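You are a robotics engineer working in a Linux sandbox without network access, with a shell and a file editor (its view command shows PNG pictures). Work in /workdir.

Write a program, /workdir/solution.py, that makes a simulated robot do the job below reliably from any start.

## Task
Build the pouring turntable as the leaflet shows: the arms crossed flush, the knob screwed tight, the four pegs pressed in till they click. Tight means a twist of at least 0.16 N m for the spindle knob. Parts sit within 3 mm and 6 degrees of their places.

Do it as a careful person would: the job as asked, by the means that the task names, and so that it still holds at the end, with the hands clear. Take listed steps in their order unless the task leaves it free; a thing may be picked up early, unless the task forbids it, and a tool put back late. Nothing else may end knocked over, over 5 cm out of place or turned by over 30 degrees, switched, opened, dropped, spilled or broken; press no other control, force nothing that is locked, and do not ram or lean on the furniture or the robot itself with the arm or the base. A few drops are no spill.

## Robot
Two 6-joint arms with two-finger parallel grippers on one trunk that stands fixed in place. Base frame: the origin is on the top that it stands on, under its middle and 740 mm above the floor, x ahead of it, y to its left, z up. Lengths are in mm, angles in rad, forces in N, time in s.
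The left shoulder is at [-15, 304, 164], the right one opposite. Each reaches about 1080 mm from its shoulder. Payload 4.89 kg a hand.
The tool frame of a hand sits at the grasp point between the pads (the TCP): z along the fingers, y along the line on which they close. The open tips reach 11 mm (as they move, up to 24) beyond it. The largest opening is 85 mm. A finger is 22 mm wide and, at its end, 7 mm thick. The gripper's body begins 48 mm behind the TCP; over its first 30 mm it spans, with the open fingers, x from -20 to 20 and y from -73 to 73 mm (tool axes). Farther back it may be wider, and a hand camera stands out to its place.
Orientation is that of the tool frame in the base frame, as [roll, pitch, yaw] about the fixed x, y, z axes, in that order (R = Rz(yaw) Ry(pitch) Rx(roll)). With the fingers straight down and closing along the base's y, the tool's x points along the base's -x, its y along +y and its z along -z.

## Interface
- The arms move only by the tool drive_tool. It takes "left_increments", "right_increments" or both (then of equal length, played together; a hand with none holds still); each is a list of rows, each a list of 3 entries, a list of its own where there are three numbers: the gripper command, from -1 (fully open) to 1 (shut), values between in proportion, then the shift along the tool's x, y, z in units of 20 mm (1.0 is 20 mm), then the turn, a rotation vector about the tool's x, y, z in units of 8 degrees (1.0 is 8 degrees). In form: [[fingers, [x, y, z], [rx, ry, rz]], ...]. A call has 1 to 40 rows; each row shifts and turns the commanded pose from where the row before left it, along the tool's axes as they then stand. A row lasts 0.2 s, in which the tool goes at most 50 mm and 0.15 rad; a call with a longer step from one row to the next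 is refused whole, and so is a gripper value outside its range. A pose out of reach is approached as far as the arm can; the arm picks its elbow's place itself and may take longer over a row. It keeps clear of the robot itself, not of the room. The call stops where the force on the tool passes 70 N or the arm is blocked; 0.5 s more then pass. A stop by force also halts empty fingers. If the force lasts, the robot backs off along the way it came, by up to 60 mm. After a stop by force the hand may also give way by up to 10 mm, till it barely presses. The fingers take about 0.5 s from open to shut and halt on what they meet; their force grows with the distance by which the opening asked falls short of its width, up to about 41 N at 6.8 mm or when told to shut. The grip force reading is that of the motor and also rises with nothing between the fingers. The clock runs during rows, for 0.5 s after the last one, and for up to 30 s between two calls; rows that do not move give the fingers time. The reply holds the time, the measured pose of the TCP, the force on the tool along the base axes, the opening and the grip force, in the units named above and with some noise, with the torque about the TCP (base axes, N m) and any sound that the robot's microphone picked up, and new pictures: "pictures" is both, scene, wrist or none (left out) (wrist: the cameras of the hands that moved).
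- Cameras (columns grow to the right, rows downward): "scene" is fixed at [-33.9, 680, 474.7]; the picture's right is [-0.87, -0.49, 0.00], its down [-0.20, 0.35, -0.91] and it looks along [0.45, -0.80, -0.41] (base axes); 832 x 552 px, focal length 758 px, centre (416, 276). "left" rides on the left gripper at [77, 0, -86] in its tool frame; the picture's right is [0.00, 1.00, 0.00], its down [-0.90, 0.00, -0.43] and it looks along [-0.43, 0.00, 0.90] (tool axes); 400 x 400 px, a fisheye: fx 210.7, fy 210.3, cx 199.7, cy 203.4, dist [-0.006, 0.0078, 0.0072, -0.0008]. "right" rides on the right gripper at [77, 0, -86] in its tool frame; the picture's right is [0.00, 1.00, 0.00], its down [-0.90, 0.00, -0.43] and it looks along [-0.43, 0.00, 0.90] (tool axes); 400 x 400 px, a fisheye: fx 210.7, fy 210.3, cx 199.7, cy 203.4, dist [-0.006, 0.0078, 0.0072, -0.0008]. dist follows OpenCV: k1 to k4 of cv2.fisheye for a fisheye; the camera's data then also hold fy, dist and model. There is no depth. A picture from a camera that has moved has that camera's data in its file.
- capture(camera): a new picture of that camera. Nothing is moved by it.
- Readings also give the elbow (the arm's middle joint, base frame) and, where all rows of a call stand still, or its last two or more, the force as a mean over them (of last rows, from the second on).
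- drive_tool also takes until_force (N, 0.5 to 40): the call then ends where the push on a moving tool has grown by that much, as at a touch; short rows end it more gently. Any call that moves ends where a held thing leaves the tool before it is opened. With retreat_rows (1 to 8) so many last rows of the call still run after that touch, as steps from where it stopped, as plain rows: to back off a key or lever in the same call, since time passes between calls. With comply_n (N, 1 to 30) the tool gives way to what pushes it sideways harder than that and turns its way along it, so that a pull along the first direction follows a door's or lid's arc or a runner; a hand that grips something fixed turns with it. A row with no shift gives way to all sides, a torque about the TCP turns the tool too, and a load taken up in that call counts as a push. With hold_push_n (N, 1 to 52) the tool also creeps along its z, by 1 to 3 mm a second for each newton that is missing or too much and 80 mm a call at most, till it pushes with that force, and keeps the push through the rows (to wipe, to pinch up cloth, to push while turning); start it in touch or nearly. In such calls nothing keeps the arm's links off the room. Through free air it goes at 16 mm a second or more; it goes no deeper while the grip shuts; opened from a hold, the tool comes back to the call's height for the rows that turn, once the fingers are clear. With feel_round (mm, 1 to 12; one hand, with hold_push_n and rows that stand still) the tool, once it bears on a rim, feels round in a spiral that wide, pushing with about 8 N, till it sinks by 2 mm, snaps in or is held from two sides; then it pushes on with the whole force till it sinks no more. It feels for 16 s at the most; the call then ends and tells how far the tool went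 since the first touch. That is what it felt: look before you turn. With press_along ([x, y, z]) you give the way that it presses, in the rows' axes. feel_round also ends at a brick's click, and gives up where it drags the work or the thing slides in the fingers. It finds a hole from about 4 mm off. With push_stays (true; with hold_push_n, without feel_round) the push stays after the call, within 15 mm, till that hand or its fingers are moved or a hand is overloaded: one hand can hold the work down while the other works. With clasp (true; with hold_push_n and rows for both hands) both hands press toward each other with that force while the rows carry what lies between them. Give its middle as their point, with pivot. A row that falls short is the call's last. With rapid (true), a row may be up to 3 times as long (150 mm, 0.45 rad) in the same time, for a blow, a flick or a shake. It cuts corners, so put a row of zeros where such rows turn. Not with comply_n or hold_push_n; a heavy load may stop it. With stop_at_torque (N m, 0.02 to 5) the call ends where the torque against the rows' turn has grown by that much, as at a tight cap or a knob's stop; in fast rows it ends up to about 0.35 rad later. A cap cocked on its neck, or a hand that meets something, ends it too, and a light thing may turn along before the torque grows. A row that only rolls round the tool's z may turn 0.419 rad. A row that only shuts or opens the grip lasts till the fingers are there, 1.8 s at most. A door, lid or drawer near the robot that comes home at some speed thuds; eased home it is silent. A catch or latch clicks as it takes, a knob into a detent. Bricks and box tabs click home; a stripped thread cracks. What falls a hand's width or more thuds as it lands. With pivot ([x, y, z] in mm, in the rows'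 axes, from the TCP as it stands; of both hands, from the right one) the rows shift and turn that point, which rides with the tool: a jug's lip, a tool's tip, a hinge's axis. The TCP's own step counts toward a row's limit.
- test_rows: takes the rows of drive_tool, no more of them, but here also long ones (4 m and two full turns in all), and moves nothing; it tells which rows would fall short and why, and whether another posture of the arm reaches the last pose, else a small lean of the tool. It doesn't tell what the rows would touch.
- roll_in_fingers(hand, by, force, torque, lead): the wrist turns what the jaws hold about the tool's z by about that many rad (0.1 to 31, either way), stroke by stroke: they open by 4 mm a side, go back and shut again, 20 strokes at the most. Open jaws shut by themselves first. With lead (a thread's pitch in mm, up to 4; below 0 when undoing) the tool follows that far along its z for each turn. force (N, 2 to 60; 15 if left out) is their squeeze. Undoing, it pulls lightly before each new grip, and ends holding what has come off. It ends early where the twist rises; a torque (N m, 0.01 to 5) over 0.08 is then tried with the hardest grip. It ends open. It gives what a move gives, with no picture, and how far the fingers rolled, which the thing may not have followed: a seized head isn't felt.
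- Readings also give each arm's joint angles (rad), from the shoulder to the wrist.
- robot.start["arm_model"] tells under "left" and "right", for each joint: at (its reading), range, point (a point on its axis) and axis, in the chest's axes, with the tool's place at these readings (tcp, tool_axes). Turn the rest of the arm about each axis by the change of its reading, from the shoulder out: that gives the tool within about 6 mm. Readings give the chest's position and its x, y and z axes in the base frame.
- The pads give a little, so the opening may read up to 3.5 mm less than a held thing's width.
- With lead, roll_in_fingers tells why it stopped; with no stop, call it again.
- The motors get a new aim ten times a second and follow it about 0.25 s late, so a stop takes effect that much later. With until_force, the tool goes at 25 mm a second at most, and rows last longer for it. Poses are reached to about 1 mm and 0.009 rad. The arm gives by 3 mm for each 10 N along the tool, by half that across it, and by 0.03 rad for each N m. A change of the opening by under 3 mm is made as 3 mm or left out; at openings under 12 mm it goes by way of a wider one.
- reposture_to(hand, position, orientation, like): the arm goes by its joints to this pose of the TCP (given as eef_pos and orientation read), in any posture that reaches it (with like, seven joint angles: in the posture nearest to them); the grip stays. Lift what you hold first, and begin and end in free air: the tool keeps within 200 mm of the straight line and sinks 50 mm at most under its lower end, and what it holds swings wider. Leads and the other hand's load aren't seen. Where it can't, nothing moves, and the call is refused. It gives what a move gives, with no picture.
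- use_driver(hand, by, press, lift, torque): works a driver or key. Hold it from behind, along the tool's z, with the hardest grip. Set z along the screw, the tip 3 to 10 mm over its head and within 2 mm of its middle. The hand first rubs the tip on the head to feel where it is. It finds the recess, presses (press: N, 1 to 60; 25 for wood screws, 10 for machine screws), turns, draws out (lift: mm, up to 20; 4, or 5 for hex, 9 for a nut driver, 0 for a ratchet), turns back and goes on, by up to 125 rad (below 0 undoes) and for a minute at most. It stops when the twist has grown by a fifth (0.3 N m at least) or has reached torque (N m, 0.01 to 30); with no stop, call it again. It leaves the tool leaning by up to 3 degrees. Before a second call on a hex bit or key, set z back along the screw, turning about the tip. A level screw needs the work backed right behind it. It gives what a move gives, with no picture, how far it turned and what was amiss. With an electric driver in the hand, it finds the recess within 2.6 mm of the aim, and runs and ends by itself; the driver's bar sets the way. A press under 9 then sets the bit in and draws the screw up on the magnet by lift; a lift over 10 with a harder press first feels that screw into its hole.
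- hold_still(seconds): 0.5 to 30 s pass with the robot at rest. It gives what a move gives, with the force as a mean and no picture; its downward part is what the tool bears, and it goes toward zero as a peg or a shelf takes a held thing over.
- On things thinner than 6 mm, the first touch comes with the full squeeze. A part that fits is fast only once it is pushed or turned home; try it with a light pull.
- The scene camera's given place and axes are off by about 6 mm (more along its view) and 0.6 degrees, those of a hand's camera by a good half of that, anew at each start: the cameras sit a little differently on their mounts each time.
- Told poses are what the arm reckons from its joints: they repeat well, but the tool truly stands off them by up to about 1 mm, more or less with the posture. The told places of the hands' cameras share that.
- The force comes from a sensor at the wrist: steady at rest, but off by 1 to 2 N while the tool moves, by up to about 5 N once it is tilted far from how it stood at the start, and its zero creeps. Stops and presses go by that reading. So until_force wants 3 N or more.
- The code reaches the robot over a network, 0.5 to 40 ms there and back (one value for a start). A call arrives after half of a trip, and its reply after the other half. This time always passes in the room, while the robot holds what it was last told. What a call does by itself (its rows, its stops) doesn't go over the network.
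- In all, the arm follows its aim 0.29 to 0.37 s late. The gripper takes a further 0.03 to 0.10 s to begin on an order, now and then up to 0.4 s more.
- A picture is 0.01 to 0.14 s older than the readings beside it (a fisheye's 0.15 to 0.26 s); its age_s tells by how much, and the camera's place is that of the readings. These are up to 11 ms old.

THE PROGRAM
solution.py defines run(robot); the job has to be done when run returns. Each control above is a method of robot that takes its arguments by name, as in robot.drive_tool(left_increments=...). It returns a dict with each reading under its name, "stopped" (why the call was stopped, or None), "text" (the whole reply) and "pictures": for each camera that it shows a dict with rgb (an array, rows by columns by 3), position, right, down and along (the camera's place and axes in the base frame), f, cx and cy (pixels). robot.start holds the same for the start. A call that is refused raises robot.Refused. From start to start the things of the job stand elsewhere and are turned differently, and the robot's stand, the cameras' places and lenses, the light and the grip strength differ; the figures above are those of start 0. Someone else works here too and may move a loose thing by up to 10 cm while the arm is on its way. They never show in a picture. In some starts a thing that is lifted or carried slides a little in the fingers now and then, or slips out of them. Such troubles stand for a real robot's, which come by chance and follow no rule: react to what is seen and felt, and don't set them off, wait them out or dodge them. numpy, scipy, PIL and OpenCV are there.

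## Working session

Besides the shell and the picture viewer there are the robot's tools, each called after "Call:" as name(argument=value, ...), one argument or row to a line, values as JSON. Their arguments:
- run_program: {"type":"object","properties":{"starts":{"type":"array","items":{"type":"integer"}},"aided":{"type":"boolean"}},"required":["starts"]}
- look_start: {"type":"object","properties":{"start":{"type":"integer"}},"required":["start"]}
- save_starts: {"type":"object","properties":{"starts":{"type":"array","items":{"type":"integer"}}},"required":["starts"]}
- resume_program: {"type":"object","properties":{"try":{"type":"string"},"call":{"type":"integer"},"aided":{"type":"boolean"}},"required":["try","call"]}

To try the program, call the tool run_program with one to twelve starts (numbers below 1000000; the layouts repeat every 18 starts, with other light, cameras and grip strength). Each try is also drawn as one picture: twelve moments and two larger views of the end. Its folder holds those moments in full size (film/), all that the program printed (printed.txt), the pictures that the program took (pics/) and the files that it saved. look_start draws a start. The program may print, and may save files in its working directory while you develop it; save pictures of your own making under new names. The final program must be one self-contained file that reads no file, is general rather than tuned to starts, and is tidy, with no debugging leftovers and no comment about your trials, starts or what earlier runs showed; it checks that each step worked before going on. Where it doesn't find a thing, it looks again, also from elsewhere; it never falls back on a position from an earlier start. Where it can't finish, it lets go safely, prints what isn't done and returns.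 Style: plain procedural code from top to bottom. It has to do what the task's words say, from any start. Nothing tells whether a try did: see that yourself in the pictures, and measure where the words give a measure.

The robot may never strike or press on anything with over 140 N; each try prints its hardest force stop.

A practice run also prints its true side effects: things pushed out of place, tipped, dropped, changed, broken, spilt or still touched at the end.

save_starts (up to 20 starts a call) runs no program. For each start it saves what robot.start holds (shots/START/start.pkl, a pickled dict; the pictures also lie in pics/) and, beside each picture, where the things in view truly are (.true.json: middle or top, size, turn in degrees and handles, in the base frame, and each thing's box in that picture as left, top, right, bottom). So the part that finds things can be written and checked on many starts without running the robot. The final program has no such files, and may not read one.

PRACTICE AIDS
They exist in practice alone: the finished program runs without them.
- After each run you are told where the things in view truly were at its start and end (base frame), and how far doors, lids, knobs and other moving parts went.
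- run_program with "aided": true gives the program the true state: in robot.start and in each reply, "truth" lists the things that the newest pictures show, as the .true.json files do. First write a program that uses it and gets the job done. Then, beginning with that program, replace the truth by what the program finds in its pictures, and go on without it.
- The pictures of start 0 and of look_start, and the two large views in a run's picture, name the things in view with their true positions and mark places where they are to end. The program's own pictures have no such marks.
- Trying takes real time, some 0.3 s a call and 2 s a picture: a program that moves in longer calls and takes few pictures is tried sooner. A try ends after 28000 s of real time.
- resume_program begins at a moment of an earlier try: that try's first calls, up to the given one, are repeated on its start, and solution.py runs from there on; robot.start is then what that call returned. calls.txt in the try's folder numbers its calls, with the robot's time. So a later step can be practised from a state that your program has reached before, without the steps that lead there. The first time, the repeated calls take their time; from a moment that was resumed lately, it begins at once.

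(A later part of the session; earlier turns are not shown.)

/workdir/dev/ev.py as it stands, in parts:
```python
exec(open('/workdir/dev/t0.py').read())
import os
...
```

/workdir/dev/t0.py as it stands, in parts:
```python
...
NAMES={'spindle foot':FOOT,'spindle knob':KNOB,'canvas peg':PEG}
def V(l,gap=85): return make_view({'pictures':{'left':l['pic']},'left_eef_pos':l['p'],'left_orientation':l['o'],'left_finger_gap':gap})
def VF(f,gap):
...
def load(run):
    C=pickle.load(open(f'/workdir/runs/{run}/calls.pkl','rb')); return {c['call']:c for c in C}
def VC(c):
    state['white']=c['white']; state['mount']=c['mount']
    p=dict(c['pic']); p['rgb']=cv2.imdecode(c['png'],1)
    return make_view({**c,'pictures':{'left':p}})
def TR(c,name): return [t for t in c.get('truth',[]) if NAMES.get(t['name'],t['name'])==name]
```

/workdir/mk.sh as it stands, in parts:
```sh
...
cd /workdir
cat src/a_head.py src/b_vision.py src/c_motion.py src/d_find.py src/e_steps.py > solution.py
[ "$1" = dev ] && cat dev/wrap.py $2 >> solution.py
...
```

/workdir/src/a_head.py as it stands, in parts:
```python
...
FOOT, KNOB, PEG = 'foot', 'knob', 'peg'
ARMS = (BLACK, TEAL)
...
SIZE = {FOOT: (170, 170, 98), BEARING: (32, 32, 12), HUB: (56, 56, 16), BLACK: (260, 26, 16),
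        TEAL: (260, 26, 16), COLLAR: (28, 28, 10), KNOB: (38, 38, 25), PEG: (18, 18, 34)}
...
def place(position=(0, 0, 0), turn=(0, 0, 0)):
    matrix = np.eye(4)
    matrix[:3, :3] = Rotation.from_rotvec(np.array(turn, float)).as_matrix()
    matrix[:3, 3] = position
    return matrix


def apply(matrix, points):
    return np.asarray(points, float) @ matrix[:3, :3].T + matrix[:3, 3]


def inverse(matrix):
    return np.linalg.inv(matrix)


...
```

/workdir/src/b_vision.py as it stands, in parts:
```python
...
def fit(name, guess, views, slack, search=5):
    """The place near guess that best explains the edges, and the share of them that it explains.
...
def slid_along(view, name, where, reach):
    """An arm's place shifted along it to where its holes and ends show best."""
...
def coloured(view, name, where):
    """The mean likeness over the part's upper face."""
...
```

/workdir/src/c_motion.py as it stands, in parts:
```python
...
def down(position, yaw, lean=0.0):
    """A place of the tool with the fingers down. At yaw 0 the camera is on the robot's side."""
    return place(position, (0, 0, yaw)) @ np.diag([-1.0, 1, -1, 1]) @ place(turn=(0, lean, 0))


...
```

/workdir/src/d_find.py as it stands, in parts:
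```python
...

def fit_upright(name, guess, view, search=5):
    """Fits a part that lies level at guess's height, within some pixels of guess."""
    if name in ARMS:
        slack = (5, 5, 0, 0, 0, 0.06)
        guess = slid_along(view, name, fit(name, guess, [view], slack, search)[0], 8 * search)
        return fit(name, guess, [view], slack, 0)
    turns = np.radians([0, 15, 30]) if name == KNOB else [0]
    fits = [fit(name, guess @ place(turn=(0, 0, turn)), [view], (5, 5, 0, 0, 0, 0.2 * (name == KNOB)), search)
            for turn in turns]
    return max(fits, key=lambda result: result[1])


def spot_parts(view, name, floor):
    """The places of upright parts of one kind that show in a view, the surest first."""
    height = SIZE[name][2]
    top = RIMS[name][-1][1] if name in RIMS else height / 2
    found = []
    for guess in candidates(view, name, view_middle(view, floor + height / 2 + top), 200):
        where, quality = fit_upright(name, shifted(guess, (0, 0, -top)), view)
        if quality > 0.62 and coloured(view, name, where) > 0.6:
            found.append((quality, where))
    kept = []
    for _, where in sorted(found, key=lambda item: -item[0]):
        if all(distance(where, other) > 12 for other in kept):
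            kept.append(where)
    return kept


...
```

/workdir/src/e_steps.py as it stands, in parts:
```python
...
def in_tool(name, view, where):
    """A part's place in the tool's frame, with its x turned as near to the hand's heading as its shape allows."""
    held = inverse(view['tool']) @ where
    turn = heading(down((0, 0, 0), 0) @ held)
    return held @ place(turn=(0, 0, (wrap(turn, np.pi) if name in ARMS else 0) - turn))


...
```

```bash
cd /workdir; python3 - <<'E'
s=open('src/d_find.py').read()
i=s.index('def fit_upright'); j=s.index('def spot_parts')
s=s[:i]+'''def best_fit(name, guesses, view, slack, search):
    """The best of the fits from some guesses; the knob's eight corners may point any way."""
    if name == KNOB:
        guesses = [guess @ place(turn=(0, 0, turn)) for guess in guesses for turn in np.radians([0, 15, 30])]
        slack = (*slack[:5], 0.2)
    return max((fit(name, guess, [view], slack, search) for guess in guesses), key=lambda result: result[1])


def fit_upright(name, guess, view, search=5):
    """Fits a part that lies level at guess's height, within some pixels of guess."""
    if name not in ARMS:
        return best_fit(name, [guess], view, (5, 5, 0, 0, 0, 0), search)
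    slack = (5, 5, 0, 0, 0, 0.06)
    sideways = [fit(name, guess @ place((0, side, 0)), [view], slack, search)[0] for side in (0, -7, 7)]
    return best_fit(name, [slid_along(view, name, where, 8 * search) for where in sideways], view, slack, 0)


'''+s[j:]
s=s.replace("if quality > 0.62 and coloured(view, name, where) > 0.6:","if quality > 0.62 and coloured(view, name, where) > (0.3 if name in ARMS else 0.6):")
open('src/d_find.py','w').write(s)
E
cat > /tmp/a.py <<'E'
exec(open('/workdir/dev/t0.py').read())
import os
def see(name,view,held):
    arm=name in ARMS
    gs=[view['tool']@place((0,0,dz))@held@place(turn=(0,t,0)) for dz,t in ([(0,0),(3,-0.045)] if arm else [(0,0),(3,0)])]
    w,q=best_fit(name,gs,view,(0.4,0.4,3,0.003,0.04 if arm else 0.01,0.01*arm),3)
    return in_tool(name,view,w),q
for run in sorted(glob.glob('/workdir/runs/014*')):
    run=os.path.basename(run); C=load(run); held=None; line=''
    for k,c in C.items():
        if 'png' not in c or not c['todo']: continue
        n=c['todo'][0]
        if abs(c['left_finger_gap']-SIZE[n][1]+1)>3:
            if line: print(run[4:],line)
            held=None; line=''; continue
        t=[t for t in TR(c,n) if np.linalg.norm(np.subtract(t['centre'],c['left_eef_pos']))<45]
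        if not t: continue
        t=t[0]; v=VC(c); th=apply(inverse(v['tool']),t['centre'])
        if held is None:
            w,q=fit_upright(n,place((*t['centre'][:2],(7 if n==PEG else 4)+SIZE[n][2]/2),(0,0,np.radians(t['yaw']))),v,4); held=in_tool(n,v,w); line=f"{n[:4]} {held[:3,3].round(1)} q{q:.2f}"
        else:
            h,q=see(n,v,held); d=h[:3,3]-held[:3,3]; L=(down((0,0,0),0)@h)
            if line.count('|')<4: line+=f" | {k} d{d[[0,2]].round(1)} t{np.degrees(np.arcsin(L[0,2])):.1f} q{q:.2f}"+(f" TRUE dz{th[2]-held[2,3]:.1f} t{t['tilt']}" if abs(th[2]-held[2,3])>1.2 else '')
E
python3 /tmp/a.py | cut -c1-250 | sort -k2,2 -s
```

```text
start19 ball [ 0.6 -0.2 20.7] q0.93 | 21 d[ 0.1 -0. ] t-0.3 q0.95 | 22 d[ 0. -0.] t-0.3 q0.96
start21 ball [-0.3  0.1 20.4] q0.93 | 21 d[ 0.1 -0.1] t0.1 q0.93 | 22 d[ 0.1 -0.1] t0.1 q0.94
start23 ball [ 0.2  0.3 21. ] q0.93 | 21 d[ 0.2 -0.2] t-0.3 q0.91 | 22 d[ 0.2 -0.2] t-0.3 q0.93
start24 ball [ 0.   0.  20.2] q0.92 | 21 d[0.2 3.4] t-0.1 q0.94 TRUE dz3.1 t0 | 22 d[0.2 3.4] t-0.2 q0.96 TRUE dz2.7 t0 | 29 d[0.3 3.1] t-0.2 q0.93 TRUE dz2.8 t0 | 30 d[0.3 3.1] t-0.2 q0.97 TRUE dz2.5 t0
start25 ball [ 0.3  0.2 20.3] q0.94 | 21 d[ 0.1 -0.1] t0.3 q0.92 | 22 d[ 0.1 -0.1] t0.3 q0.90
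start26 ball [ 0.2  0.1 19.3] q0.92 | 21 d[ 0. -0.] t0.0 q0.93 | 22 d[ 0.1 -0. ] t-0.0 q0.93
start27 ball [-0.   0.2 19.7] q0.94 | 21 d[ 0.2 -0.2] t-0.1 q0.85 | 22 d[ 0.1 -0.1] t-0.0 q0.93
start29 ball [-0.  -0.2 19.9] q0.94 | 31 d[ 0.1 -0.1] t-0.1 q0.86 | 32 d[ 0.1 -0.2] t-0.2 q0.87
start30 ball [ 0.5 -0.2 20.2] q0.92 | 31 d[ 0.1 -0.1] t0.3 q0.92 | 32 d[ 0.2 -0.1] t0.3 q0.94
start31 ball [-0.2  0.2 20.1] q0.95 | 31 d[ 0.2 -0.1] t-0.4 q0.89 | 32 d[0.2 0. ] t-0.3 q0.94
start32 ball [ 0.4  0.  20.2] q0.92 | 21 d[ 0.1 -0.1] t-0.0 q0.83 | 22 d[0. 0.] t-0.1 q0.86
start19 blac [32.4 -0.1 17.9] q0.71 | 51 d[0.1 0.1] t-2.9 q0.76 | 52 d[0.1 0.1] t-2.8 q0.76
start21 blac [31.7  0.1 18.8] q0.68
start21 blac [32.3  0.4 17.8] q0.70 | 58 d[ 0.5 -0.9] t-1.1 q0.73 | 59 d[ 0.3 -0.6] t-0.8 q0.68 | 64 d[ 0.7 -1.1] t-1.4 q0.73 | 65 d[ 0.5 -0.8] t-1.0 q0.67
start23 blac [33.3  0.2 18.1] q0.71 | 54 d[0.4 1.9] t-3.4 q0.74 TRUE dz2.0 t2 | 55 d[0.3 1.9] t-3.4 q0.66 TRUE dz3.0 t2 | 60 d[0.3 2. ] t-3.0 q0.70 TRUE dz2.7 t2 | 61 d[0.1 2.2] t-2.8 q0.64 TRUE dz2.2 t2
start25 blac [32.5  0.4 18.2] q0.76 | 49 d[ 0.6 -1. ] t-1.0 q0.72 | 50 d[ 0.1 -0.3] t-3.0 q0.71
start26 blac [32.2  0.1 18. ] q0.75 | 49 d[ 0.5 -1.1] t-0.9 q0.71 | 50 d[ 0.5 -1. ] t-0.9 q0.72
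start27 blac [33.1  0.3 18. ] q0.68 | 54 d[ 0.4 -0.5] t-1.2 q0.70 | 55 d[ 0.3 -0.4] t-1.2 q0.71
start29 blac [32.9 -0.1 18.1] q0.76 | 58 d[0.6 1.2] t-3.3 q0.62 TRUE dz2.7 t2 | 59 d[0.  2.1] t-2.2 q0.62 TRUE dz2.8 t2
start30 blac [32.2 -0.1 18.3] q0.72 | 62 d[ 0.5 -1. ] t-0.3 q0.69 | 63 d[ 0.3 -0.7] t-0.3 q0.70
start19 hub  [ 0.1 -0.2 15. ] q0.95 | 37 d[ 0.2 -0.3] t-0.1 q0.88 | 38 d[ 0.3 -0.3] t-0.1 q0.94
start21 hub  [ 1.1  0.1 14.5] q0.97 | 34 d[ 0.3 -0.1] t0.7 q0.84 | 35 d[ 0.3 -0.2] t0.7 q0.92
start23 hub  [-0.3  0.2 15.1] q0.94 | 34 d[ 0.6 -0.7] t0.2 q0.87 | 35 d[ 0.6 -0.7] t0.2 q0.87 | 39 d[ 0.6 -0.7] t0.2 q0.91 | 40 d[ 0.6 -0.7] t0.2 q0.85
start24 hub  [ 0.1  0.1 14.7] q0.99 | 56 d[ 0.5 -0.6] t0.3 q0.94 | 57 d[ 0.5 -0.6] t0.3 q0.97 | 61 d[ 0.5 -0.6] t0.3 q0.92 | 62 d[ 0.5 -0.6] t0.3 q0.95
start25 hub  [ 0.   0.3 14.9] q0.92 | 35 d[ 0.1 -0.2] t0.5 q0.87 | 36 d[ 0.1 -0.2] t0.5 q0.90
start26 hub  [ 0.2  0.1 15.4] q0.98 | 35 d[ 0.1 -0.1] t0.2 q0.89 | 36 d[ 0.1 -0.1] t0.2 q0.91
start27 hub  [ 0.5  0.2 14.7] q0.97 | 37 d[ 0.3 -0.3] t0.1 q0.96 | 38 d[ 0.3 -0.3] t-0.0 q0.96
start29 hub  [-0.  -0.2 15.7] q0.96 | 44 d[ 0.1 -0.1] t-0.3 q0.92 | 45 d[ 0.2 -0.1] t-0.2 q0.89
start30 hub  [ 0.1 -0.2 15.1] q0.93 | 45 d[ 0.5 -0.6] t0.1 q0.92 | 46 d[ 0.5 -0.6] t0.0 q0.93
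start31 hub  [-0.4  0.2 14.6] q0.91 | 45 d[ 0.5 -0.5] t0.6 q0.90 | 46 d[ 0.5 -0.5] t0.6 q0.87 | 50 d[ 0.5 -0.5] t0.5 q0.90 | 51 d[ 0.4 -0.4] t0.6 q0.90
start32 hub  [ 0.3  0.  15.1] q0.99 | 34 d[ 0.5 -0.7] t0.5 q0.92 | 35 d[ 0.4 -0.6] t0.6 q0.95
start19 knob [-0.2 -0.1 22.5] q0.89 | 92 d[-0.2  0.3] t-0.2 q0.86 | 93 d[-0.1  0.2] t-0.2 q0.91
start21 knob [ 0.   0.1 22.6] q0.89 | 120 d[-0.2  0.3] t-0.1 q0.87 | 121 d[-0.1  0.4] t-0.1 q0.90
start23 knob [ 0.3  0.3 23.3] q0.72 | 127 d[-0.1  0.1] t-0.1 q0.85 | 128 d[-0.  0.] t-0.1 q0.87
start25 knob [-0.3  0.2 23.2] q0.86 | 92 d[-0.2  0.3] t-0.1 q0.93 | 93 d[-0.1  0.2] t-0.1 q0.86
start26 knob [ 1.1  0.1 22.4] q0.90 | 107 d[-0.2  0.4] t0.1 q0.81 | 108 d[-0.2  0.3] t0.2 q0.90
start27 knob [ 0.3  0.2 22. ] q0.93 | 102 d[-0.1  0.1] t0.1 q0.80 | 103 d[-0.  0.] t0.1 q0.90
start29 knob [ 0.6 -0.1 22.8] q0.84 | 106 d[-0.1  0.1] t-0.1 q0.88 | 107 d[-0.1  0. ] t0.1 q0.90
start30 knob [-0.  -0.2 23.2] q0.75 | 109 d[-0.2  0.4] t0.2 q0.75 | 110 d[-0.2  0.4] t0.2 q0.83
start19 nylo [-0.3 -0.2 21.6] q0.90 | 78 d[ 0.1 -0.3] t-0.4 q0.91 | 79 d[ 0.2 -0.3] t-0.4 q0.91
start21 nylo [-0.3  0.2 21.3] q0.87 | 107 d[ 0.2 -0.5] t-0.5 q0.81 | 108 d[ 0.2 -0.5] t-0.6 q0.84
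start23 nylo [ 0.6  0.3 21.1] q0.86 | 111 d[ 0.1 -0.2] t-0.2 q0.89 | 112 d[ 0.2 -0.2] t-0.3 q0.91
start25 nylo [-0.1  0.3 20.7] q0.87 | 78 d[ 0.1 -0.1] t0.2 q0.87 | 79 d[ 0.1 -0.2] t0.1 q0.84
start26 nylo [-0.4  0.1 20.8] q0.92 | 94 d[ 0.1 -0. ] t0.4 q0.93 | 95 d[ 0.2 -0.3] t0.3 q0.88
start27 nylo [ 0.2  0.2 21.3] q0.84 | 86 d[ 0.2 -0.2] t-0.0 q0.86 | 87 d[ 0.1 -0.2] t-0.1 q0.84
start29 nylo [-0.5 -0.2 21.1] q0.80 | 90 d[ 0.  -0.1] t0.1 q0.88 | 91 d[ 0.1 -0.2] t-0.1 q0.85
start30 nylo [ 0.6 -0.2 21.1] q0.82 | 93 d[0.1 0. ] t-0.4 q0.84 | 94 d[ 0.1 -0.1] t-0.5 q0.82
start19 peg [-0.3 -0.1 23.2] q0.82 | 109 d[-0.2  0.3] t-0.1 q0.89
start19 peg [ 1.1 -0.2 23.1] q0.84 | 136 d[ 0.2 -0. ] t0.3 q0.92
start19 peg [ 0.2 -0.2 23.3] q0.89 | 163 d[ 0.2 -0.2] t0.3 q0.86
start21 peg [-0.7  0.2 23.3] q0.96 | 137 d[-0. -0.] t-0.0 q0.93
start21 peg [-0.4  0.3 23.1] q0.96 | 165 d[0.  1.3] t0.5 q0.93
start21 peg [ 0.   0.2 23.2] q1.00 | 192 d[ 0.4 -0.3] t0.5 q0.89
start23 peg [ 0.1  0.4 22.6] q0.97 | 144 d[ 0.1 -0.1] t0.4 q0.89
start23 peg [ 0.2  0.4 23.6] q0.91 | 169 d[ 0.2 -0.2] t0.1 q0.79
start23 peg [ 0.3  0.3 23.6] q1.00 | 196 d[ 0.4 -0.2] t-0.2 q0.86
start25 peg [-0.4  0.1 23.6] q0.87 | 109 d[ 0.2 -0.4] t-0.4 q0.86
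start25 peg [ 0.6  0.4 23.3] q0.73 | 134 d[ 0.3 -0.5] t0.3 q0.86
start25 peg [-0.1  0.2 23.5] q0.93 | 161 d[ 0.4 -0.4] t0.5 q0.86
start26 peg [ 0.2  0.1 23.3] q0.97 | 124 d[ 0.1 -0.3] t0.1 q0.92
start26 peg [ 0.1  0.1 22.9] q0.89 | 151 d[ 0.1 -0.2] t0.0 q0.92
start26 peg [ 0.1  0.2 23.1] q0.81 | 176 d[ 0.4 -0.4] t0.1 q0.96
start27 peg [-0.2  0.2 23.3] q0.78 | 119 d[ 0.2 -0.3] t-0.1 q0.89
start27 peg [ 0.1  0.3 23.1] q0.86 | 145 d[ 0.1 -0.2] t0.1 q0.81
start27 peg [ 0.4  0.3 22.9] q0.89 | 173 d[ 0.3 -0.2] t-0.2 q0.78
start29 peg [ 0.2 -0.1 23.1] q0.96 | 123 d[ 0.  -0.1] t0.0 q0.88
start29 peg [ 1.  -0.1 23.1] q1.00 | 151 d[ 0.1 -0.2] t0.3 q0.95
start29 peg [ 0.2 -0.1 23.4] q0.96 | 178 d[0.4 1.2] t0.7 q0.88
start30 peg [ 0.1 -0.1 22.7] q0.89 | 126 d[-0.2  0.3] t0.1 q0.78
start30 peg [ 0.5 -0.2 23.1] q1.00 | 152 d[0.1 0. ] t0.1 q0.88
start30 peg [ 0.1 -0.2 23.2] q0.97 | 180 d[0.4 1.5] t0.4 q0.83 TRUE dz2.1 t0
start19 teal [33.  -0.2 18.5] q0.84 | 65 d[-0.4  0.1] t0.2 q0.91 | 66 d[-0.4  0. ] t0.2 q0.91
start21 teal [31.8  0.3 18.9] q0.81 | 78 d[-0.2  4. ] t-3.6 q0.90 TRUE dz3.9 t3 | 79 d[-0.2  3.5] t-4.0 q0.92 TRUE dz4.2 t4 | 86 d[-0.2  3.8] t-2.9 q0.86 TRUE dz3.7 t3 | 87 d[-0.2  3.1] t-3.3 q0.94 TRUE dz3.2 t3
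start23 teal [33.1  0.1 18. ] q0.78 | 98 d[-0.1  0.4] t-0.0 q0.82 | 99 d[-0.1 -0.1] t-0.5 q0.96
start25 teal [32.   0.3 17.5] q0.85 | 62 d[-0.   0.4] t0.2 q0.80 | 63 d[-0.2 -0.1] t-0.3 q0.95
start26 teal [32.3 -0.1 17.4] q0.78 | 62 d[-0.   0.4] t0.1 q0.88 | 63 d[-0.3  0. ] t-0.0 q0.96 | 80 d[-0.1 -0.2] t0.0 q0.90 | 81 d[-0.1 -0.2] t0.1 q0.95
start27 teal [32.1  0.  18.4] q0.84 | 70 d[-0.   0.6] t-0.1 q0.82 | 71 d[-0.1  0.4] t-0.2 q0.86
start29 teal [32.7 -0.2 18. ] q0.77 | 74 d[-0.2  3.1] t-2.4 q0.76 TRUE dz2.7 t3 | 75 d[-0.3  3.2] t-2.2 q0.86 TRUE dz2.3 t2
start30 teal [32.9 -0.3 17.6] q0.85 | 75 d[0.  0.1] t-0.3 q0.82 | 76 d[ 0.  -0.5] t-0.8 q0.94
```

```bash
cd /workdir && cat mk.sh && cat src/a_head.py src/b_vision.py
```

```text
#!/bin/sh
cd /workdir
cat src/a_head.py src/b_vision.py src/c_motion.py src/d_find.py src/e_steps.py > solution.py
[ "$1" = dev ] && cat dev/wrap.py $2 >> solution.py
python3 -m py_compile solution.py && wc -l solution.py
"""Builds the pouring turntable with the left arm, guided by that hand's camera.

A place is a 4 x 4 matrix in the base frame, in mm. A part's own frame lies at the middle of its
bounding box, with z up as the part sits in the finished turntable and x along an arm.
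"""
import cv2
import numpy as np
from scipy.optimize import least_squares
from scipy.spatial.transform import Rotation

BEARING, HUB, BLACK, TEAL, COLLAR = 'ball bearing', 'hub disc', 'black arm', 'teal arm', 'nylon collar'
FOOT, KNOB, PEG = 'foot', 'knob', 'peg'
ARMS = (BLACK, TEAL)

# The kit. Sizes are along x, y, z; a seat is the height of a part's middle in the turntable.
SIZE = {FOOT: (170, 170, 98), BEARING: (32, 32, 12), HUB: (56, 56, 16), BLACK: (260, 26, 16),
        TEAL: (260, 26, 16), COLLAR: (28, 28, 10), KNOB: (38, 38, 25), PEG: (18, 18, 34)}
SEAT = {BEARING: 40, HUB: 54, BLACK: 70, TEAL: 70, COLLAR: 83, KNOB: 101, PEG: 84}
SPINDLE_TOP = 98
SHOULDER = 87
ARM_TOP = 78
PEG_CIRCLE = 112
TRAY_FLOOR = 4
RACK_TOP = 18

# Round bodies as (radius, z) of their rims, and the circles that show on a part as (x, radius, z).
RIMS = {FOOT: [(84.85, -49), (84.85, -37.6), (83.8, -36.6)], BEARING: [(16, -6), (16, 6)],
        HUB: [(28, -8), (28, 8)], COLLAR: [(14, -5), (14, 5)], KNOB: [(18.8, 0), (18.8, 10.5)],
        PEG: [(8.85, -5.8), (8.85, 14), (7.9, 16), (5.7, 17)]}
CIRCLES = {BEARING: [(0, 16, 6), (0, 13.35, 6), (0, 8.95, 6), (0, 6.15, 6)], HUB: [(0, 6.15, 8)],
           COLLAR: [(0, 14, 5), (0, 6.2, 5)],
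           BLACK: [(-PEG_CIRCLE, 4.15, 8), (0, 6.15, 0), (PEG_CIRCLE, 4.15, 8)],
           TEAL: [(-PEG_CIRCLE, 4.15, 8), (0, 6.15, 8), (PEG_CIRCLE, 4.15, 8)]}

# Gripping: the TCP's height over a part's middle, and how far from its middle an arm is taken.
GRIP_HEIGHT = {BEARING: 20, HUB: 14.5, BLACK: 18, TEAL: 18, COLLAR: 21, KNOB: 22.5, PEG: 23}
ARM_GRIP = 32
TRAVEL = 170

# The axes that the robot's arms swing about, and how far their wrists stand out sideways.
SWING_AXIS = {'left': np.array([60, 420]), 'right': np.array([60, -420])}
WRIST_OFFSET = 134

# Places of the hand (x, y, z, yaw) from which its camera covers the table.
LOOKOUTS = [(330, 0, 240, 0), (320, 270, 200, 0), (290, -300, 200, -np.pi / 2), (290, -120, 200, -np.pi / 2),
            (400, -200, 200, -np.pi / 2), (230, 60, 220, -np.pi / 2), (330, 170, 200, -np.pi / 2),
            (330, -420, 200, -np.pi / 2)]

state = {}


class Unfinished(Exception):
    """A step can't be done."""


# ---------------------------------------------------------------- geometry

def place(position=(0, 0, 0), turn=(0, 0, 0)):
    matrix = np.eye(4)
    matrix[:3, :3] = Rotation.from_rotvec(np.array(turn, float)).as_matrix()
    matrix[:3, 3] = position
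    return matrix


def apply(matrix, points):
    return np.asarray(points, float) @ matrix[:3, :3].T + matrix[:3, 3]


def inverse(matrix):
    return np.linalg.inv(matrix)


def shifted(matrix, shift):
    return place(shift) @ matrix


def heading(matrix):
    return np.arctan2(matrix[1, 0], matrix[0, 0])


def tilt(matrix):
    return np.arccos(np.clip(matrix[2, 2], -1, 1))


def circle(x, radius, z, count):
    angle = np.arange(count) * 2 * np.pi / count
    return np.stack([x + radius * np.cos(angle), radius * np.sin(angle), np.full(count, float(z))], 1)


def tool_place(reading, hand='left'):
    matrix = place(reading[hand + '_eef_pos'])
    matrix[:3, :3] = Rotation.from_euler('xyz', reading[hand + '_orientation']).as_matrix()
    return matrix


# ---------------------------------------------------------------- pictures

def told_mount(reading):
    """The hand camera's place in the tool's frame, as the robot tells it."""
    picture = reading['pictures']['left']
    camera = place(picture['position'])
    axes = np.array([picture['right'], picture['down'], picture['along']], float).T
    camera[:3, :3] = Rotation.from_matrix(axes).as_matrix()
    return inverse(tool_place(reading)) @ camera


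def make_view(reading):
    """What is needed of a reply's hand picture: its lens, the tool, colours and gradients."""
    picture = reading['pictures']['left']
    rgb = cv2.GaussianBlur(np.asarray(picture['rgb'], np.float32), (0, 0), 0.6)
    if state['white'] is None:
        pixels = rgb[20:230, 60:340].reshape(-1, 3)
        state['white'] = np.median(pixels[pixels.sum(1) >= np.median(pixels.sum(1))], 0)
    slopes = [cv2.Scharr(rgb, -1, dx, 1 - dx, scale=1 / 32) for dx in (1, 0)]
    return {'lens': picture, 'rgb': rgb, 'slopes': slopes, 'tool': tool_place(reading),
            'gap': reading['left_finger_gap']}


def camera_place(view, mount=None):
    return view['tool'] @ (state['mount'] if mount is None else mount)


def project(view, points, mount=None):
    local = apply(inverse(camera_place(view, mount)), points)
    lens = view['lens']
    off_axis = np.hypot(local[..., 0], local[..., 1]) + 1e-9
    angle = np.arctan2(off_axis, local[..., 2])
    bent = angle * (1 + sum(k * angle ** (2 * i + 2) for i, k in enumerate(lens['dist'])))
    return local[..., :2] * (bent / off_axis)[..., None] * [lens['f'], lens['fy']] + [lens['cx'], lens['cy']]


def in_sight(view, points):
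    """Which points lie in the picture and not behind the gripper."""
    pixels = project(view, points)
    inside = (np.abs(pixels - 200).max(-1) < 195) & (np.linalg.norm(pixels - 200, axis=-1) < 212)
    to_tool = inverse(view['tool'])
    eye, local = apply(to_tool, camera_place(view)[:3, 3]), apply(to_tool, points)
    run = np.maximum(eye[0] - local[..., 0], 1e-6)
    for face in (12, 0, -12):
        share = (eye[0] - face) / run
        y, z = (eye[i] + share * (local[..., i] - eye[i]) for i in (1, 2))
        finger = (np.abs(y) > view['gap'] / 2 - 1.5) & (np.abs(y) < view['gap'] / 2 + 45 - z)
        inside &= ~((share < 1.02) & (z < finger_reach(view['gap']) + 2) & (finger | (z < -25)))
    return inside


def finger_reach(opening):
    """How far the fingertips stand out beyond the TCP."""
    return np.interp(opening, [20, 40, 56, 70, 85], [24, 22.5, 20, 16.5, 11.5])


def sample(image, pixels):
    flat = pixels.reshape(-1, pixels.shape[-2], 2).astype(np.float32)
    return cv2.remap(image, flat, None, cv2.INTER_CUBIC).reshape(*pixels.shape[:-1], 3)


def likeness(name, rgb):
    """How much a colour, taken against the table's, is that of the part: 0 to 1."""
    logs = np.log(np.maximum(rgb, 4) / state['white'])
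    red, blue, light = logs[..., 0] - logs[..., 1], logs[..., 2] - logs[..., 1], logs.mean(-1)

    def ramp(value, none, full):
        return np.clip((value - none) / (full - none), 0, 1)

    grey = ramp(np.hypot(red + 0.03, blue - 0.05), 0.3, 0.18)
    if name == FOOT:
        return ramp(blue, 0.12, 0.2) * ramp(light, -0.25, -0.5) * ramp(red, -0.5, -0.3)
    if name == TEAL:
        return ramp(red, -0.25, -0.45) * ramp(blue, 0.35, 0.22)
    if name == HUB:
        return ramp(blue, -0.25, -0.45) * ramp(red, 0.6, 0.45) * ramp(red, 0, 0.1)
    if name == PEG:
        return ramp(red, 0.35, 0.55) * ramp(blue, -0.1, -0.25)
    if name == BEARING:
        return ramp(red, 0.08, 0.3) * ramp(blue + 0.3 * red, -0.15, -0.02)
    if name == COLLAR:
        return grey * ramp(light, -1.0, 0.2)
    return grey * ramp(light, -0.4, -1.2)


def top_view(view, name, middle, half, step):
    """The part's likeness over a level square about middle, and that square's points."""
    ticks = np.arange(-half, half + step / 2, step)
    points = np.stack(np.broadcast_arrays(ticks[None, :], ticks[:, None], 0.0), -1) + middle
    seen = in_sight(view, points)
    return likeness(name, sample(view['rgb'], project(view, points))) * seen, seen, points


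def candidates(view, name, middle, half):
    """The likeliest places of an upright part at middle's height, within half of middle."""
    length, width, _ = SIZE[name]
    step = 3 if width > 60 or name in ARMS else 1.5
    border = int((length / 2 + 12) / step)
    image, seen, points = top_view(view, name, middle, half + border * step, step)
    image, seen = image.astype(np.float32), seen.astype(np.float32)
    y, x = np.mgrid[-border:border + 1, -border:border + 1] * step
    yaws = np.radians(np.arange(-90, 90, 3)) if name in ARMS else [0.0]
    scores = []
    for yaw in yaws:
        along, across = x * np.cos(yaw) + y * np.sin(yaw), y * np.cos(yaw) - x * np.sin(yaw)
        if name in ARMS:
            outside = np.maximum(np.abs(along) - length / 2, np.abs(across) - width / 2)
        else:
            outside = np.hypot(x, y) - width / 2
        body = (outside < -1) & ((np.hypot(x, y) > 7) | (name not in (BEARING, COLLAR)))
        zones = [body, (outside > 3) & (outside < 11)]
        if name == COLLAR:
            zones[1] = zones[1] + 12.0 * (np.hypot(x, y) < 4.5)
        means = []
        for zone in zones:
            kernel = (zone / zone.sum()).astype(np.float32)
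            means.append(cv2.filter2D(image, -1, kernel) / np.maximum(cv2.filter2D(seen, -1, kernel), 0.6))
        scores.append((means[0] - means[1])[border:-border, border:-border])
    best, which = np.max(scores, 0), np.argmax(scores, 0)
    peaks = np.argwhere((best >= cv2.dilate(best, np.ones((9, 9)))) & (best > 0.08))
    peaks = sorted(map(tuple, peaks), key=lambda peak: -best[peak])[:6]
    return [place(points[border:, border:][peak], (0, 0, yaws[which[peak]])) for peak in peaks]


# ---------------------------------------------------------------- fitting a part's edges

def edge_points(name, eye):
    """Points on the edges that show from eye, and the edges' directions, in the part's frame."""
    half = np.array(SIZE[name]) / 2
    if name in ARMS:
        corners = np.array([(x, y, z) for x in (-1, 1) for y in (-1, 1) for z in (-1, 1)]) * half
    else:
        corners = np.vstack([circle(0, radius, z, 8 if name == KNOB else 72) for radius, z in RIMS[name]])
    look = corners.mean(0) - eye
    side = np.linalg.svd(look[None])[2][1:]
    flat = (corners - eye) @ side.T / ((corners - eye) @ look)[:, None]
    loop = corners[cv2.convexHull((flat * 1e5).astype(np.float32), returnPoints=False).ravel()]
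    steps = np.roll(loop, -1, 0) - loop
    ends = np.cumsum(np.linalg.norm(steps, axis=1))
    count = 120 if half[0] > 60 else 56
    stations = (np.arange(count) + 0.5) * ends[-1] / count
    index = np.searchsorted(ends, stations)
    directions = [steps[index] / np.linalg.norm(steps[index], axis=1)[:, None]]
    points = [loop[index] + steps[index] - directions[0] * (ends[index] - stations)[:, None]]
    if name in (BEARING, COLLAR):
        points, directions = [points[0][::3]], [directions[0][::3]]
    for x, radius, z in CIRCLES.get(name, []) if abs(eye[2]) > half[2] + 0.2 * np.hypot(*eye[:2]) else []:
        points.append(circle(x, radius, np.sign(eye[2]) * z, 24))
        directions.append(np.cross([0, 0, 1], circle(0, 1, 0, 24)))
    if name == BLACK:
        points.append(np.array([(x, y, half[2]) for x in (-13.2, 13.2) for y in np.linspace(-10, 10, 8)]))
        directions.append(np.tile([0, 1, 0], (16, 1)))
    return np.vstack(points), np.vstack(directions)


def edge_normals(view, points, directions):
    """The pixels of points on edges, and the edges' normals in the picture."""
    pixels = project(view, points)
    along = project(view, points + 0.1 * directions) - pixels
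    return pixels, along[:, ::-1] * [1, -1] / (np.linalg.norm(along, axis=1)[:, None] + 1e-9)


def edge_strength(view, pixels, normals):
    """The colour's slope across the edges, less that along them, at rows of pixels for each."""
    right, down = (sample(slope, pixels) for slope in view['slopes'])
    x, y = normals[:, None, :1], normals[:, None, 1:]
    return np.linalg.norm(right * x + down * y, axis=-1), np.linalg.norm(right * y - down * x, axis=-1)


def match_edges(view, name, where, reach, search=0):
    """Pairs the edge points with the picture's edges within reach, after the best common shift."""
    points, directions = edge_points(name, apply(inverse(where), camera_place(view)[:3, 3]))
    keep = in_sight(view, apply(where, points))
    points = points[keep]
    pixels, normals = edge_normals(view, apply(where, points), directions[keep] @ where[:3, :3].T)
    if len(points) < 12:
        return points[:0], pixels[:0], normals[:0], np.zeros(0, bool)
    if search:
        shifts = np.mgrid[-search:search + 1, -search:search + 1].reshape(2, -1).T
        across, along = edge_strength(view, pixels[:, None] + shifts, normals)
        score = (np.maximum(across - along, 0) / (across + 8)).mean(0)
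        pixels = pixels + shifts[np.argmax(score - 0.002 * np.linalg.norm(shifts, axis=1))]
    offsets = np.arange(-reach - 0.25, reach + 0.3, 0.25)
    across, along = edge_strength(view, pixels[:, None] + offsets[:, None] * normals[:, None], normals)
    peak = (across[:, 1:-1] >= across[:, :-2]) & (across[:, 1:-1] > across[:, 2:])
    merit = peak * across[:, 1:-1] / (across[:, 1:-1] + 8) * np.exp(-0.3 * (offsets[1:-1] / reach) ** 2)
    rows, best = np.arange(len(points)), merit.argmax(1) + 1
    before, top, after = (across[rows, best + i] for i in (-1, 0, 1))
    offset = offsets[best] + 0.125 * np.clip((before - after) / (before - 2 * top + after - 1e-9), -1, 1)
    clear = peak[rows, best - 1] & (top > 3) & (top > 1.3 * along[rows, best])
    return points, pixels + offset[:, None] * normals, normals, clear


def edge_errors(view, where, match, mount=None):
    points, pixels, normals, _ = match
    return ((project(view, apply(where, points), mount) - pixels) * normals).sum(1)


def fit(name, guess, views, slack, search=5):
    """The place near guess that best explains the edges, and the share of them that it explains.

    slack tells how far the place may shift along and turn about its own axes.
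    """
    slack, change, where = np.array(slack, float), np.zeros(6), guess
    free = slack > 0

    def moved(values):
        change[free] = values * slack[free]
        return guess @ place(change[:3], change[3:])

    def errors(values):
        found = np.concatenate([edge_errors(view, moved(values), match)[match[3]]
                                for view, match in zip(views, matches)])
        softened = np.sign(found) * scale * np.sqrt(np.log1p((found / scale) ** 2))
        return np.concatenate([softened / (0.08 * np.sqrt(len(found))), values])

    values = np.zeros(free.sum())
    for reach, scale, shift in ((2.5, 1.5, search), (2.0, 0.6, 0), (1.25, 0.35, 0)):
        matches = [match_edges(view, name, where, reach, shift) for view in views]
        if sum(match[3].sum() for match in matches) < 12:
            return guess, 0.0
        values = least_squares(errors, values, diff_step=None, max_nfev=25, xtol=1e-4, ftol=1e-4).x
        where = moved(values)
    good = [match[3] & (np.abs(edge_errors(view, where, match)) < 0.8) for view, match in zip(views, matches)]
    return where, float(np.concatenate(good).mean())


def slid_along(view, name, where, reach):
    """An arm's place shifted along it to where its holes and ends show best."""
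    points, directions = edge_points(name, apply(inverse(where), camera_place(view)[:3, 3]))
    crosswise = np.abs(directions[:, 0]) < 0.98
    shifts = np.arange(-reach, reach + 0.1, 0.5)[:, None] * [1, 0, 0]
    tried = apply(where, points[crosswise] + shifts[:, None]).reshape(-1, 3)
    pixels, normals = edge_normals(view, tried, np.tile(directions[crosswise] @ where[:3, :3].T, (len(shifts), 1)))
    across, along = edge_strength(view, pixels[:, None], normals)
    scores = (np.maximum(across - along, 0) / (across + 5))[:, 0] * in_sight(view, tried)
    return where @ place(shifts[scores.reshape(len(shifts), -1).mean(1).argmax()])


def coloured(view, name, where):
    """The mean likeness over the part's upper face."""
    length, width, height = SIZE[name]
    if name in ARMS:
        points = np.linspace([-100, 0, height / 2], [100, 0, height / 2], 20)
    else:
        radius, z = RIMS[name][-1]
        points = circle(0, 0.7 * radius, z, 20)
    points = apply(where, points)
    points = points[in_sight(view, points)]
    return float(likeness(name, sample(view['rgb'], project(view, points))).mean()) if len(points) > 3 else 0.0


def fit_mount(views, foot, depth):
    """How the hand camera sits on the tool, from views of the foot's rim and a guess of depth.

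    Gives the edges' median error in pixels, the camera's place in the tool's frame and the foot's place.
    """
    scale = np.array([3, 3, 5, 0.01, 0.01, 0.01, 10, 10])
    told = told_mount(state['robot'].start)

    def places(values):
        values = values * scale
        return told @ place(values[:3], values[3:6]), shifted(foot, [*values[6:], 0])

    def errors(values):
        mount, where = places(values)
        found = [edge_errors(view, where, match, mount)[match[3]] for view, match in zip(views, matches)]
        return np.concatenate(found + [0.3 * values])

    values = np.array([0, 0, depth, 0, 0, 0, 0, 0]) / scale
    for reach, search in ((3, 10), (2.5, 0), (1.5, 0)):
        state['mount'], where = places(values)
        matches = [match_edges(view, FOOT, where, reach, search) for view in views]
        result = least_squares(errors, values, loss='soft_l1', f_scale=0.3)
        values = result.x
    return (float(np.median(np.abs(result.fun))), *places(values))
```

```bash
cd /workdir && cat src/c_motion.py src/d_find.py
```

```text
# ---------------------------------------------------------------- moving

def tool():
    return tool_place(state['reading'])


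def down(position, yaw, lean=0.0):
    """A place of the tool with the fingers down. At yaw 0 the camera is on the robot's side."""
    return place(position, (0, 0, yaw)) @ np.diag([-1.0, 1, -1, 1]) @ place(turn=(0, lean, 0))


def at_height(where, z):
    return shifted(where, (0, 0, z - where[2, 3]))


def wrap(angle, period=2 * np.pi):
    return (angle + period / 2) % period - period / 2


def hand_yaw(where):
    return np.arctan2(-where[0, 1], where[1, 1])


def wrist_angle(where):
    """The left arm's last joint with the hand at a place."""
    x, y = where[:2, 3] - SWING_AXIS['left']
    return wrap(hand_yaw(where) - np.arctan2(y, x) - np.arcsin(WRIST_OFFSET / np.hypot(x, y)))


def grip_command(opening):
    return float(np.clip(1 - 2 * opening / 85, -1, 1))


def rows_through(start, goals, step, turn=0.14, hand='left'):
    """Rows along straight lines through the goals, turning the way that the wrist's range allows."""
    rows = []
    for goal in goals:
        spin = wrap(hand_yaw(goal) - hand_yaw(start))
        if hand == 'left':
            spin += 2 * np.pi * round((wrist_angle(goal) - wrist_angle(start) - spin) / (2 * np.pi))
        rest = Rotation.from_matrix((inverse(place(turn=(0, 0, spin)) @ start) @ goal)[:3, :3]).as_rotvec()
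        shift = goal[:3, 3] - start[:3, 3]
        count = int(np.ceil(max(np.linalg.norm(shift) / step, (abs(spin) + np.linalg.norm(rest)) / turn, 1)))
        before = start
        for share in np.arange(1, count + 1) / count:
            after = place(turn=(0, 0, share * spin)) @ start @ place(turn=share * rest)
            after[:3, 3] = start[:3, 3] + share * shift
            change, before = inverse(before) @ after, after
            rotation = Rotation.from_matrix(change[:3, :3]).as_rotvec(degrees=True)
            rows.append([grip_command(state['opening']), (change[:3, 3] / 20).tolist(), (rotation / 8).tolist()])
        start = goal
    return rows


def move(goals, opening=None, step=40, rest=1, loaded=False, **options):
    """Drives the left hand through the goals and rests for some rows; gives the last reply.

    A loaded hand stands off its aim, so it goes on from that aim and not from where it is.
    """
    if opening is not None:
        state['opening'] = opening
    start = state['aim'] if loaded else tool()
    rows = rows_through(start, goals, step) + [[grip_command(state['opening']), [0, 0, 0], [0, 0, 0]]] * rest
    for first in range(0, len(rows), 40):
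        last = first + 40 >= len(rows)
        asked = {key: value for key, value in options.items() if last or key != 'pictures'}
        state['reading'] = state['robot'].drive_tool(left_increments=rows[first:first + 40], **asked)
        if state['reading']['stopped']:
            break
    ended_early = state['reading']['stopped'] or 'hold_push_n' in options
    state['aim'] = tool() if ended_early else (goals[-1] if goals else start)
    return state['reading']


def distance(first, second):
    return np.linalg.norm(first[:3, 3] - second[:3, 3])


def look(goals=(), rest=2, **options):
    """Goes through the goals, lets the hand come to rest and gives its camera's view."""
    reading = move(list(goals), rest=rest, pictures='wrist', **options)
    if 'left' not in (reading['pictures'] or {}):
        reading = {**reading, 'pictures': state['robot'].capture(camera='left')['pictures']}
    return make_view(reading)


def way_to(goal):
    """Goals that lead the hand to a place at a height that clears everything on the table."""
    here = tool()
    if np.linalg.norm(here[:2, 3] - goal[:2, 3]) < 8 and abs(wrap(hand_yaw(here) - hand_yaw(goal))) < 0.2:
        return [goal]
    height = max(TRAVEL, min(here[2, 3], goal[2, 3]))
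    return ([at_height(here, height)] * int(here[2, 3] < height - 5)
            + [at_height(goal, height)] * int(goal[2, 3] < height - 5) + [goal])


def reachable(goals):
    if any(abs(wrist_angle(goal)) > 2.9 for goal in goals):
        return False
    rows = rows_through(tool(), goals, step=120, turn=0.5)
    return 'would fall short' not in state['robot'].test_rows(left_increments=rows[:40])['text']


def park_right_arm():
    """Swings the idle arm round to the side, out of the working arm's way."""
    start = tool_place(state['reading'], 'right')
    first = state['reading']['right_joint angles'][0]
    goals = [at_height(start, 235)]
    for angle in np.linspace(first, -2.7, 11)[1:]:
        xy = SWING_AXIS['right'] + apply(place(turn=(0, 0, angle)), (430, WRIST_OFFSET, 0))[:2]
        goals.append(down((*xy, 235), hand_yaw(start) + angle - first))
    rows = rows_through(start, goals, step=48, hand='right')
    for first in range(0, len(rows), 40):
        state['reading'] = state['robot'].drive_tool(right_increments=rows[first:first + 40])


# ---------------------------------------------------------------- finding things

def lookout(spot):
    return look(way_to(down(spot[:3], spot[3])))


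def view_middle(view, z):
    """The point at height z in the middle of the picture's free part."""
    eye = camera_place(view)
    ray = eye[:3, :3] @ (0, -0.3, 1)
    return eye[:3, 3] + ray * (z - eye[2, 3]) / ray[2]


def best_fit(name, guesses, view, slack, search):
    """The best of the fits from some guesses; the knob's eight corners may point any way."""
    if name == KNOB:
        guesses = [guess @ place(turn=(0, 0, turn)) for guess in guesses for turn in np.radians([0, 15, 30])]
        slack = (*slack[:5], 0.2)
    return max((fit(name, guess, [view], slack, search) for guess in guesses), key=lambda result: result[1])


def fit_upright(name, guess, view, search=5):
    """Fits a part that lies level at guess's height, within some pixels of guess."""
    if name not in ARMS:
        return best_fit(name, [guess], view, (5, 5, 0, 0, 0, 0), search)
    slack = (5, 5, 0, 0, 0, 0.06)
    sideways = [fit(name, guess @ place((0, side, 0)), [view], slack, search)[0] for side in (0, -7, 7)]
    return best_fit(name, [slid_along(view, name, where, 8 * search) for where in sideways], view, slack, 0)


def spot_parts(view, name, floor):
    """The places of upright parts of one kind that show in a view, the surest first."""
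    height = SIZE[name][2]
    top = RIMS[name][-1][1] if name in RIMS else height / 2
    found = []
    for guess in candidates(view, name, view_middle(view, floor + height / 2 + top), 200):
        where, quality = fit_upright(name, shifted(guess, (0, 0, -top)), view)
        if quality > 0.62 and coloured(view, name, where) > (0.3 if name in ARMS else 0.6):
            found.append((quality, where))
    kept = []
    for _, where in sorted(found, key=lambda item: -item[0]):
        if all(distance(where, other) > 12 for other in kept):
            kept.append(where)
    return kept


def note_parts(view):
    """Takes in where the loose parts lie that show in a view."""
    for name in dict.fromkeys(state['to do']):
        found = [where for where in spot_parts(view, name, 7 if name == PEG else TRAY_FLOOR)
                 if np.linalg.norm(where[:2, 3] - state['foot'][:2, 3]) > 20]
        if name == PEG:
            found += [old for old in state['loose'][name] if all(distance(old, new) > 12 for new in found)]
        if found:
            state['loose'][name] = found if name == PEG else found[:1]


def find_part(name):
    """Looks over the table for a part, beginning near where it was last seen."""
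    near = state['last seen'].get(name, LOOKOUTS[1 if name in ARMS else 2][:2])
    for spot in sorted(LOOKOUTS, key=lambda spot: np.linalg.norm(np.subtract(spot[:2], near))):
        if state['loose'][name]:
            break
        note_parts(lookout(spot))
    if not state['loose'][name]:
        raise Unfinished(f"the {name} can't be found")
    return state['loose'][name][0]


def find_foot():
    for spot in LOOKOUTS:
        view = lookout(spot)
        for guess in candidates(view, FOOT, view_middle(view, 12), 200):
            where, quality = fit(FOOT, at_height(guess, 49), [view], (10, 10, 10, 0, 0, 0))
            if quality > 0.6 and coloured(view, FOOT, where) > 0.4:
                state['foot'] = at_height(where, 49)
                return
    raise Unfinished("the foot can't be found")


def calibrate_camera():
    """Looks at the foot from all round to learn how the camera sits on the hand."""
    for _ in range(3):
        state['mount'] = told_mount(state['robot'].start)
        find_foot()
        views = []
        for yaw, lean, reach, side in ((0, 0, 120, 0), (0, -0.35, 125, 0), (-1, 0, 200, 0), (-2, 0.3, 150, 0),
                                       (-3, 0, 125, 0), (-2, 0, 125, 50), (-1, 0, 125, -50), (0, 0, 200, 0),
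                                       (1, 0, 130, 0)):
            goal = down((*state['foot'][:2, 3], 0), yaw, lean) @ place((0, side, -reach))
            views.append(look([goal]))
        fits = [fit_mount(views, state['foot'], depth) for depth in (-9, -6, -3, 0, 3, 6, 9)]
        error, state['mount'], state['foot'] = min(fits, key=lambda result: result[0])
        if error < 0.23:
            return
    raise Unfinished("the hand's camera can't be calibrated")


def see_foot(view):
    """Brings the foot's place up to date; tells whether it shows where it was."""
    where, quality = fit(FOOT, state['foot'], [view], (4, 4, 0, 0, 0, 0), 6)
    if quality > 0.45:
        state['foot'] = where
    return quality > 0.45
```

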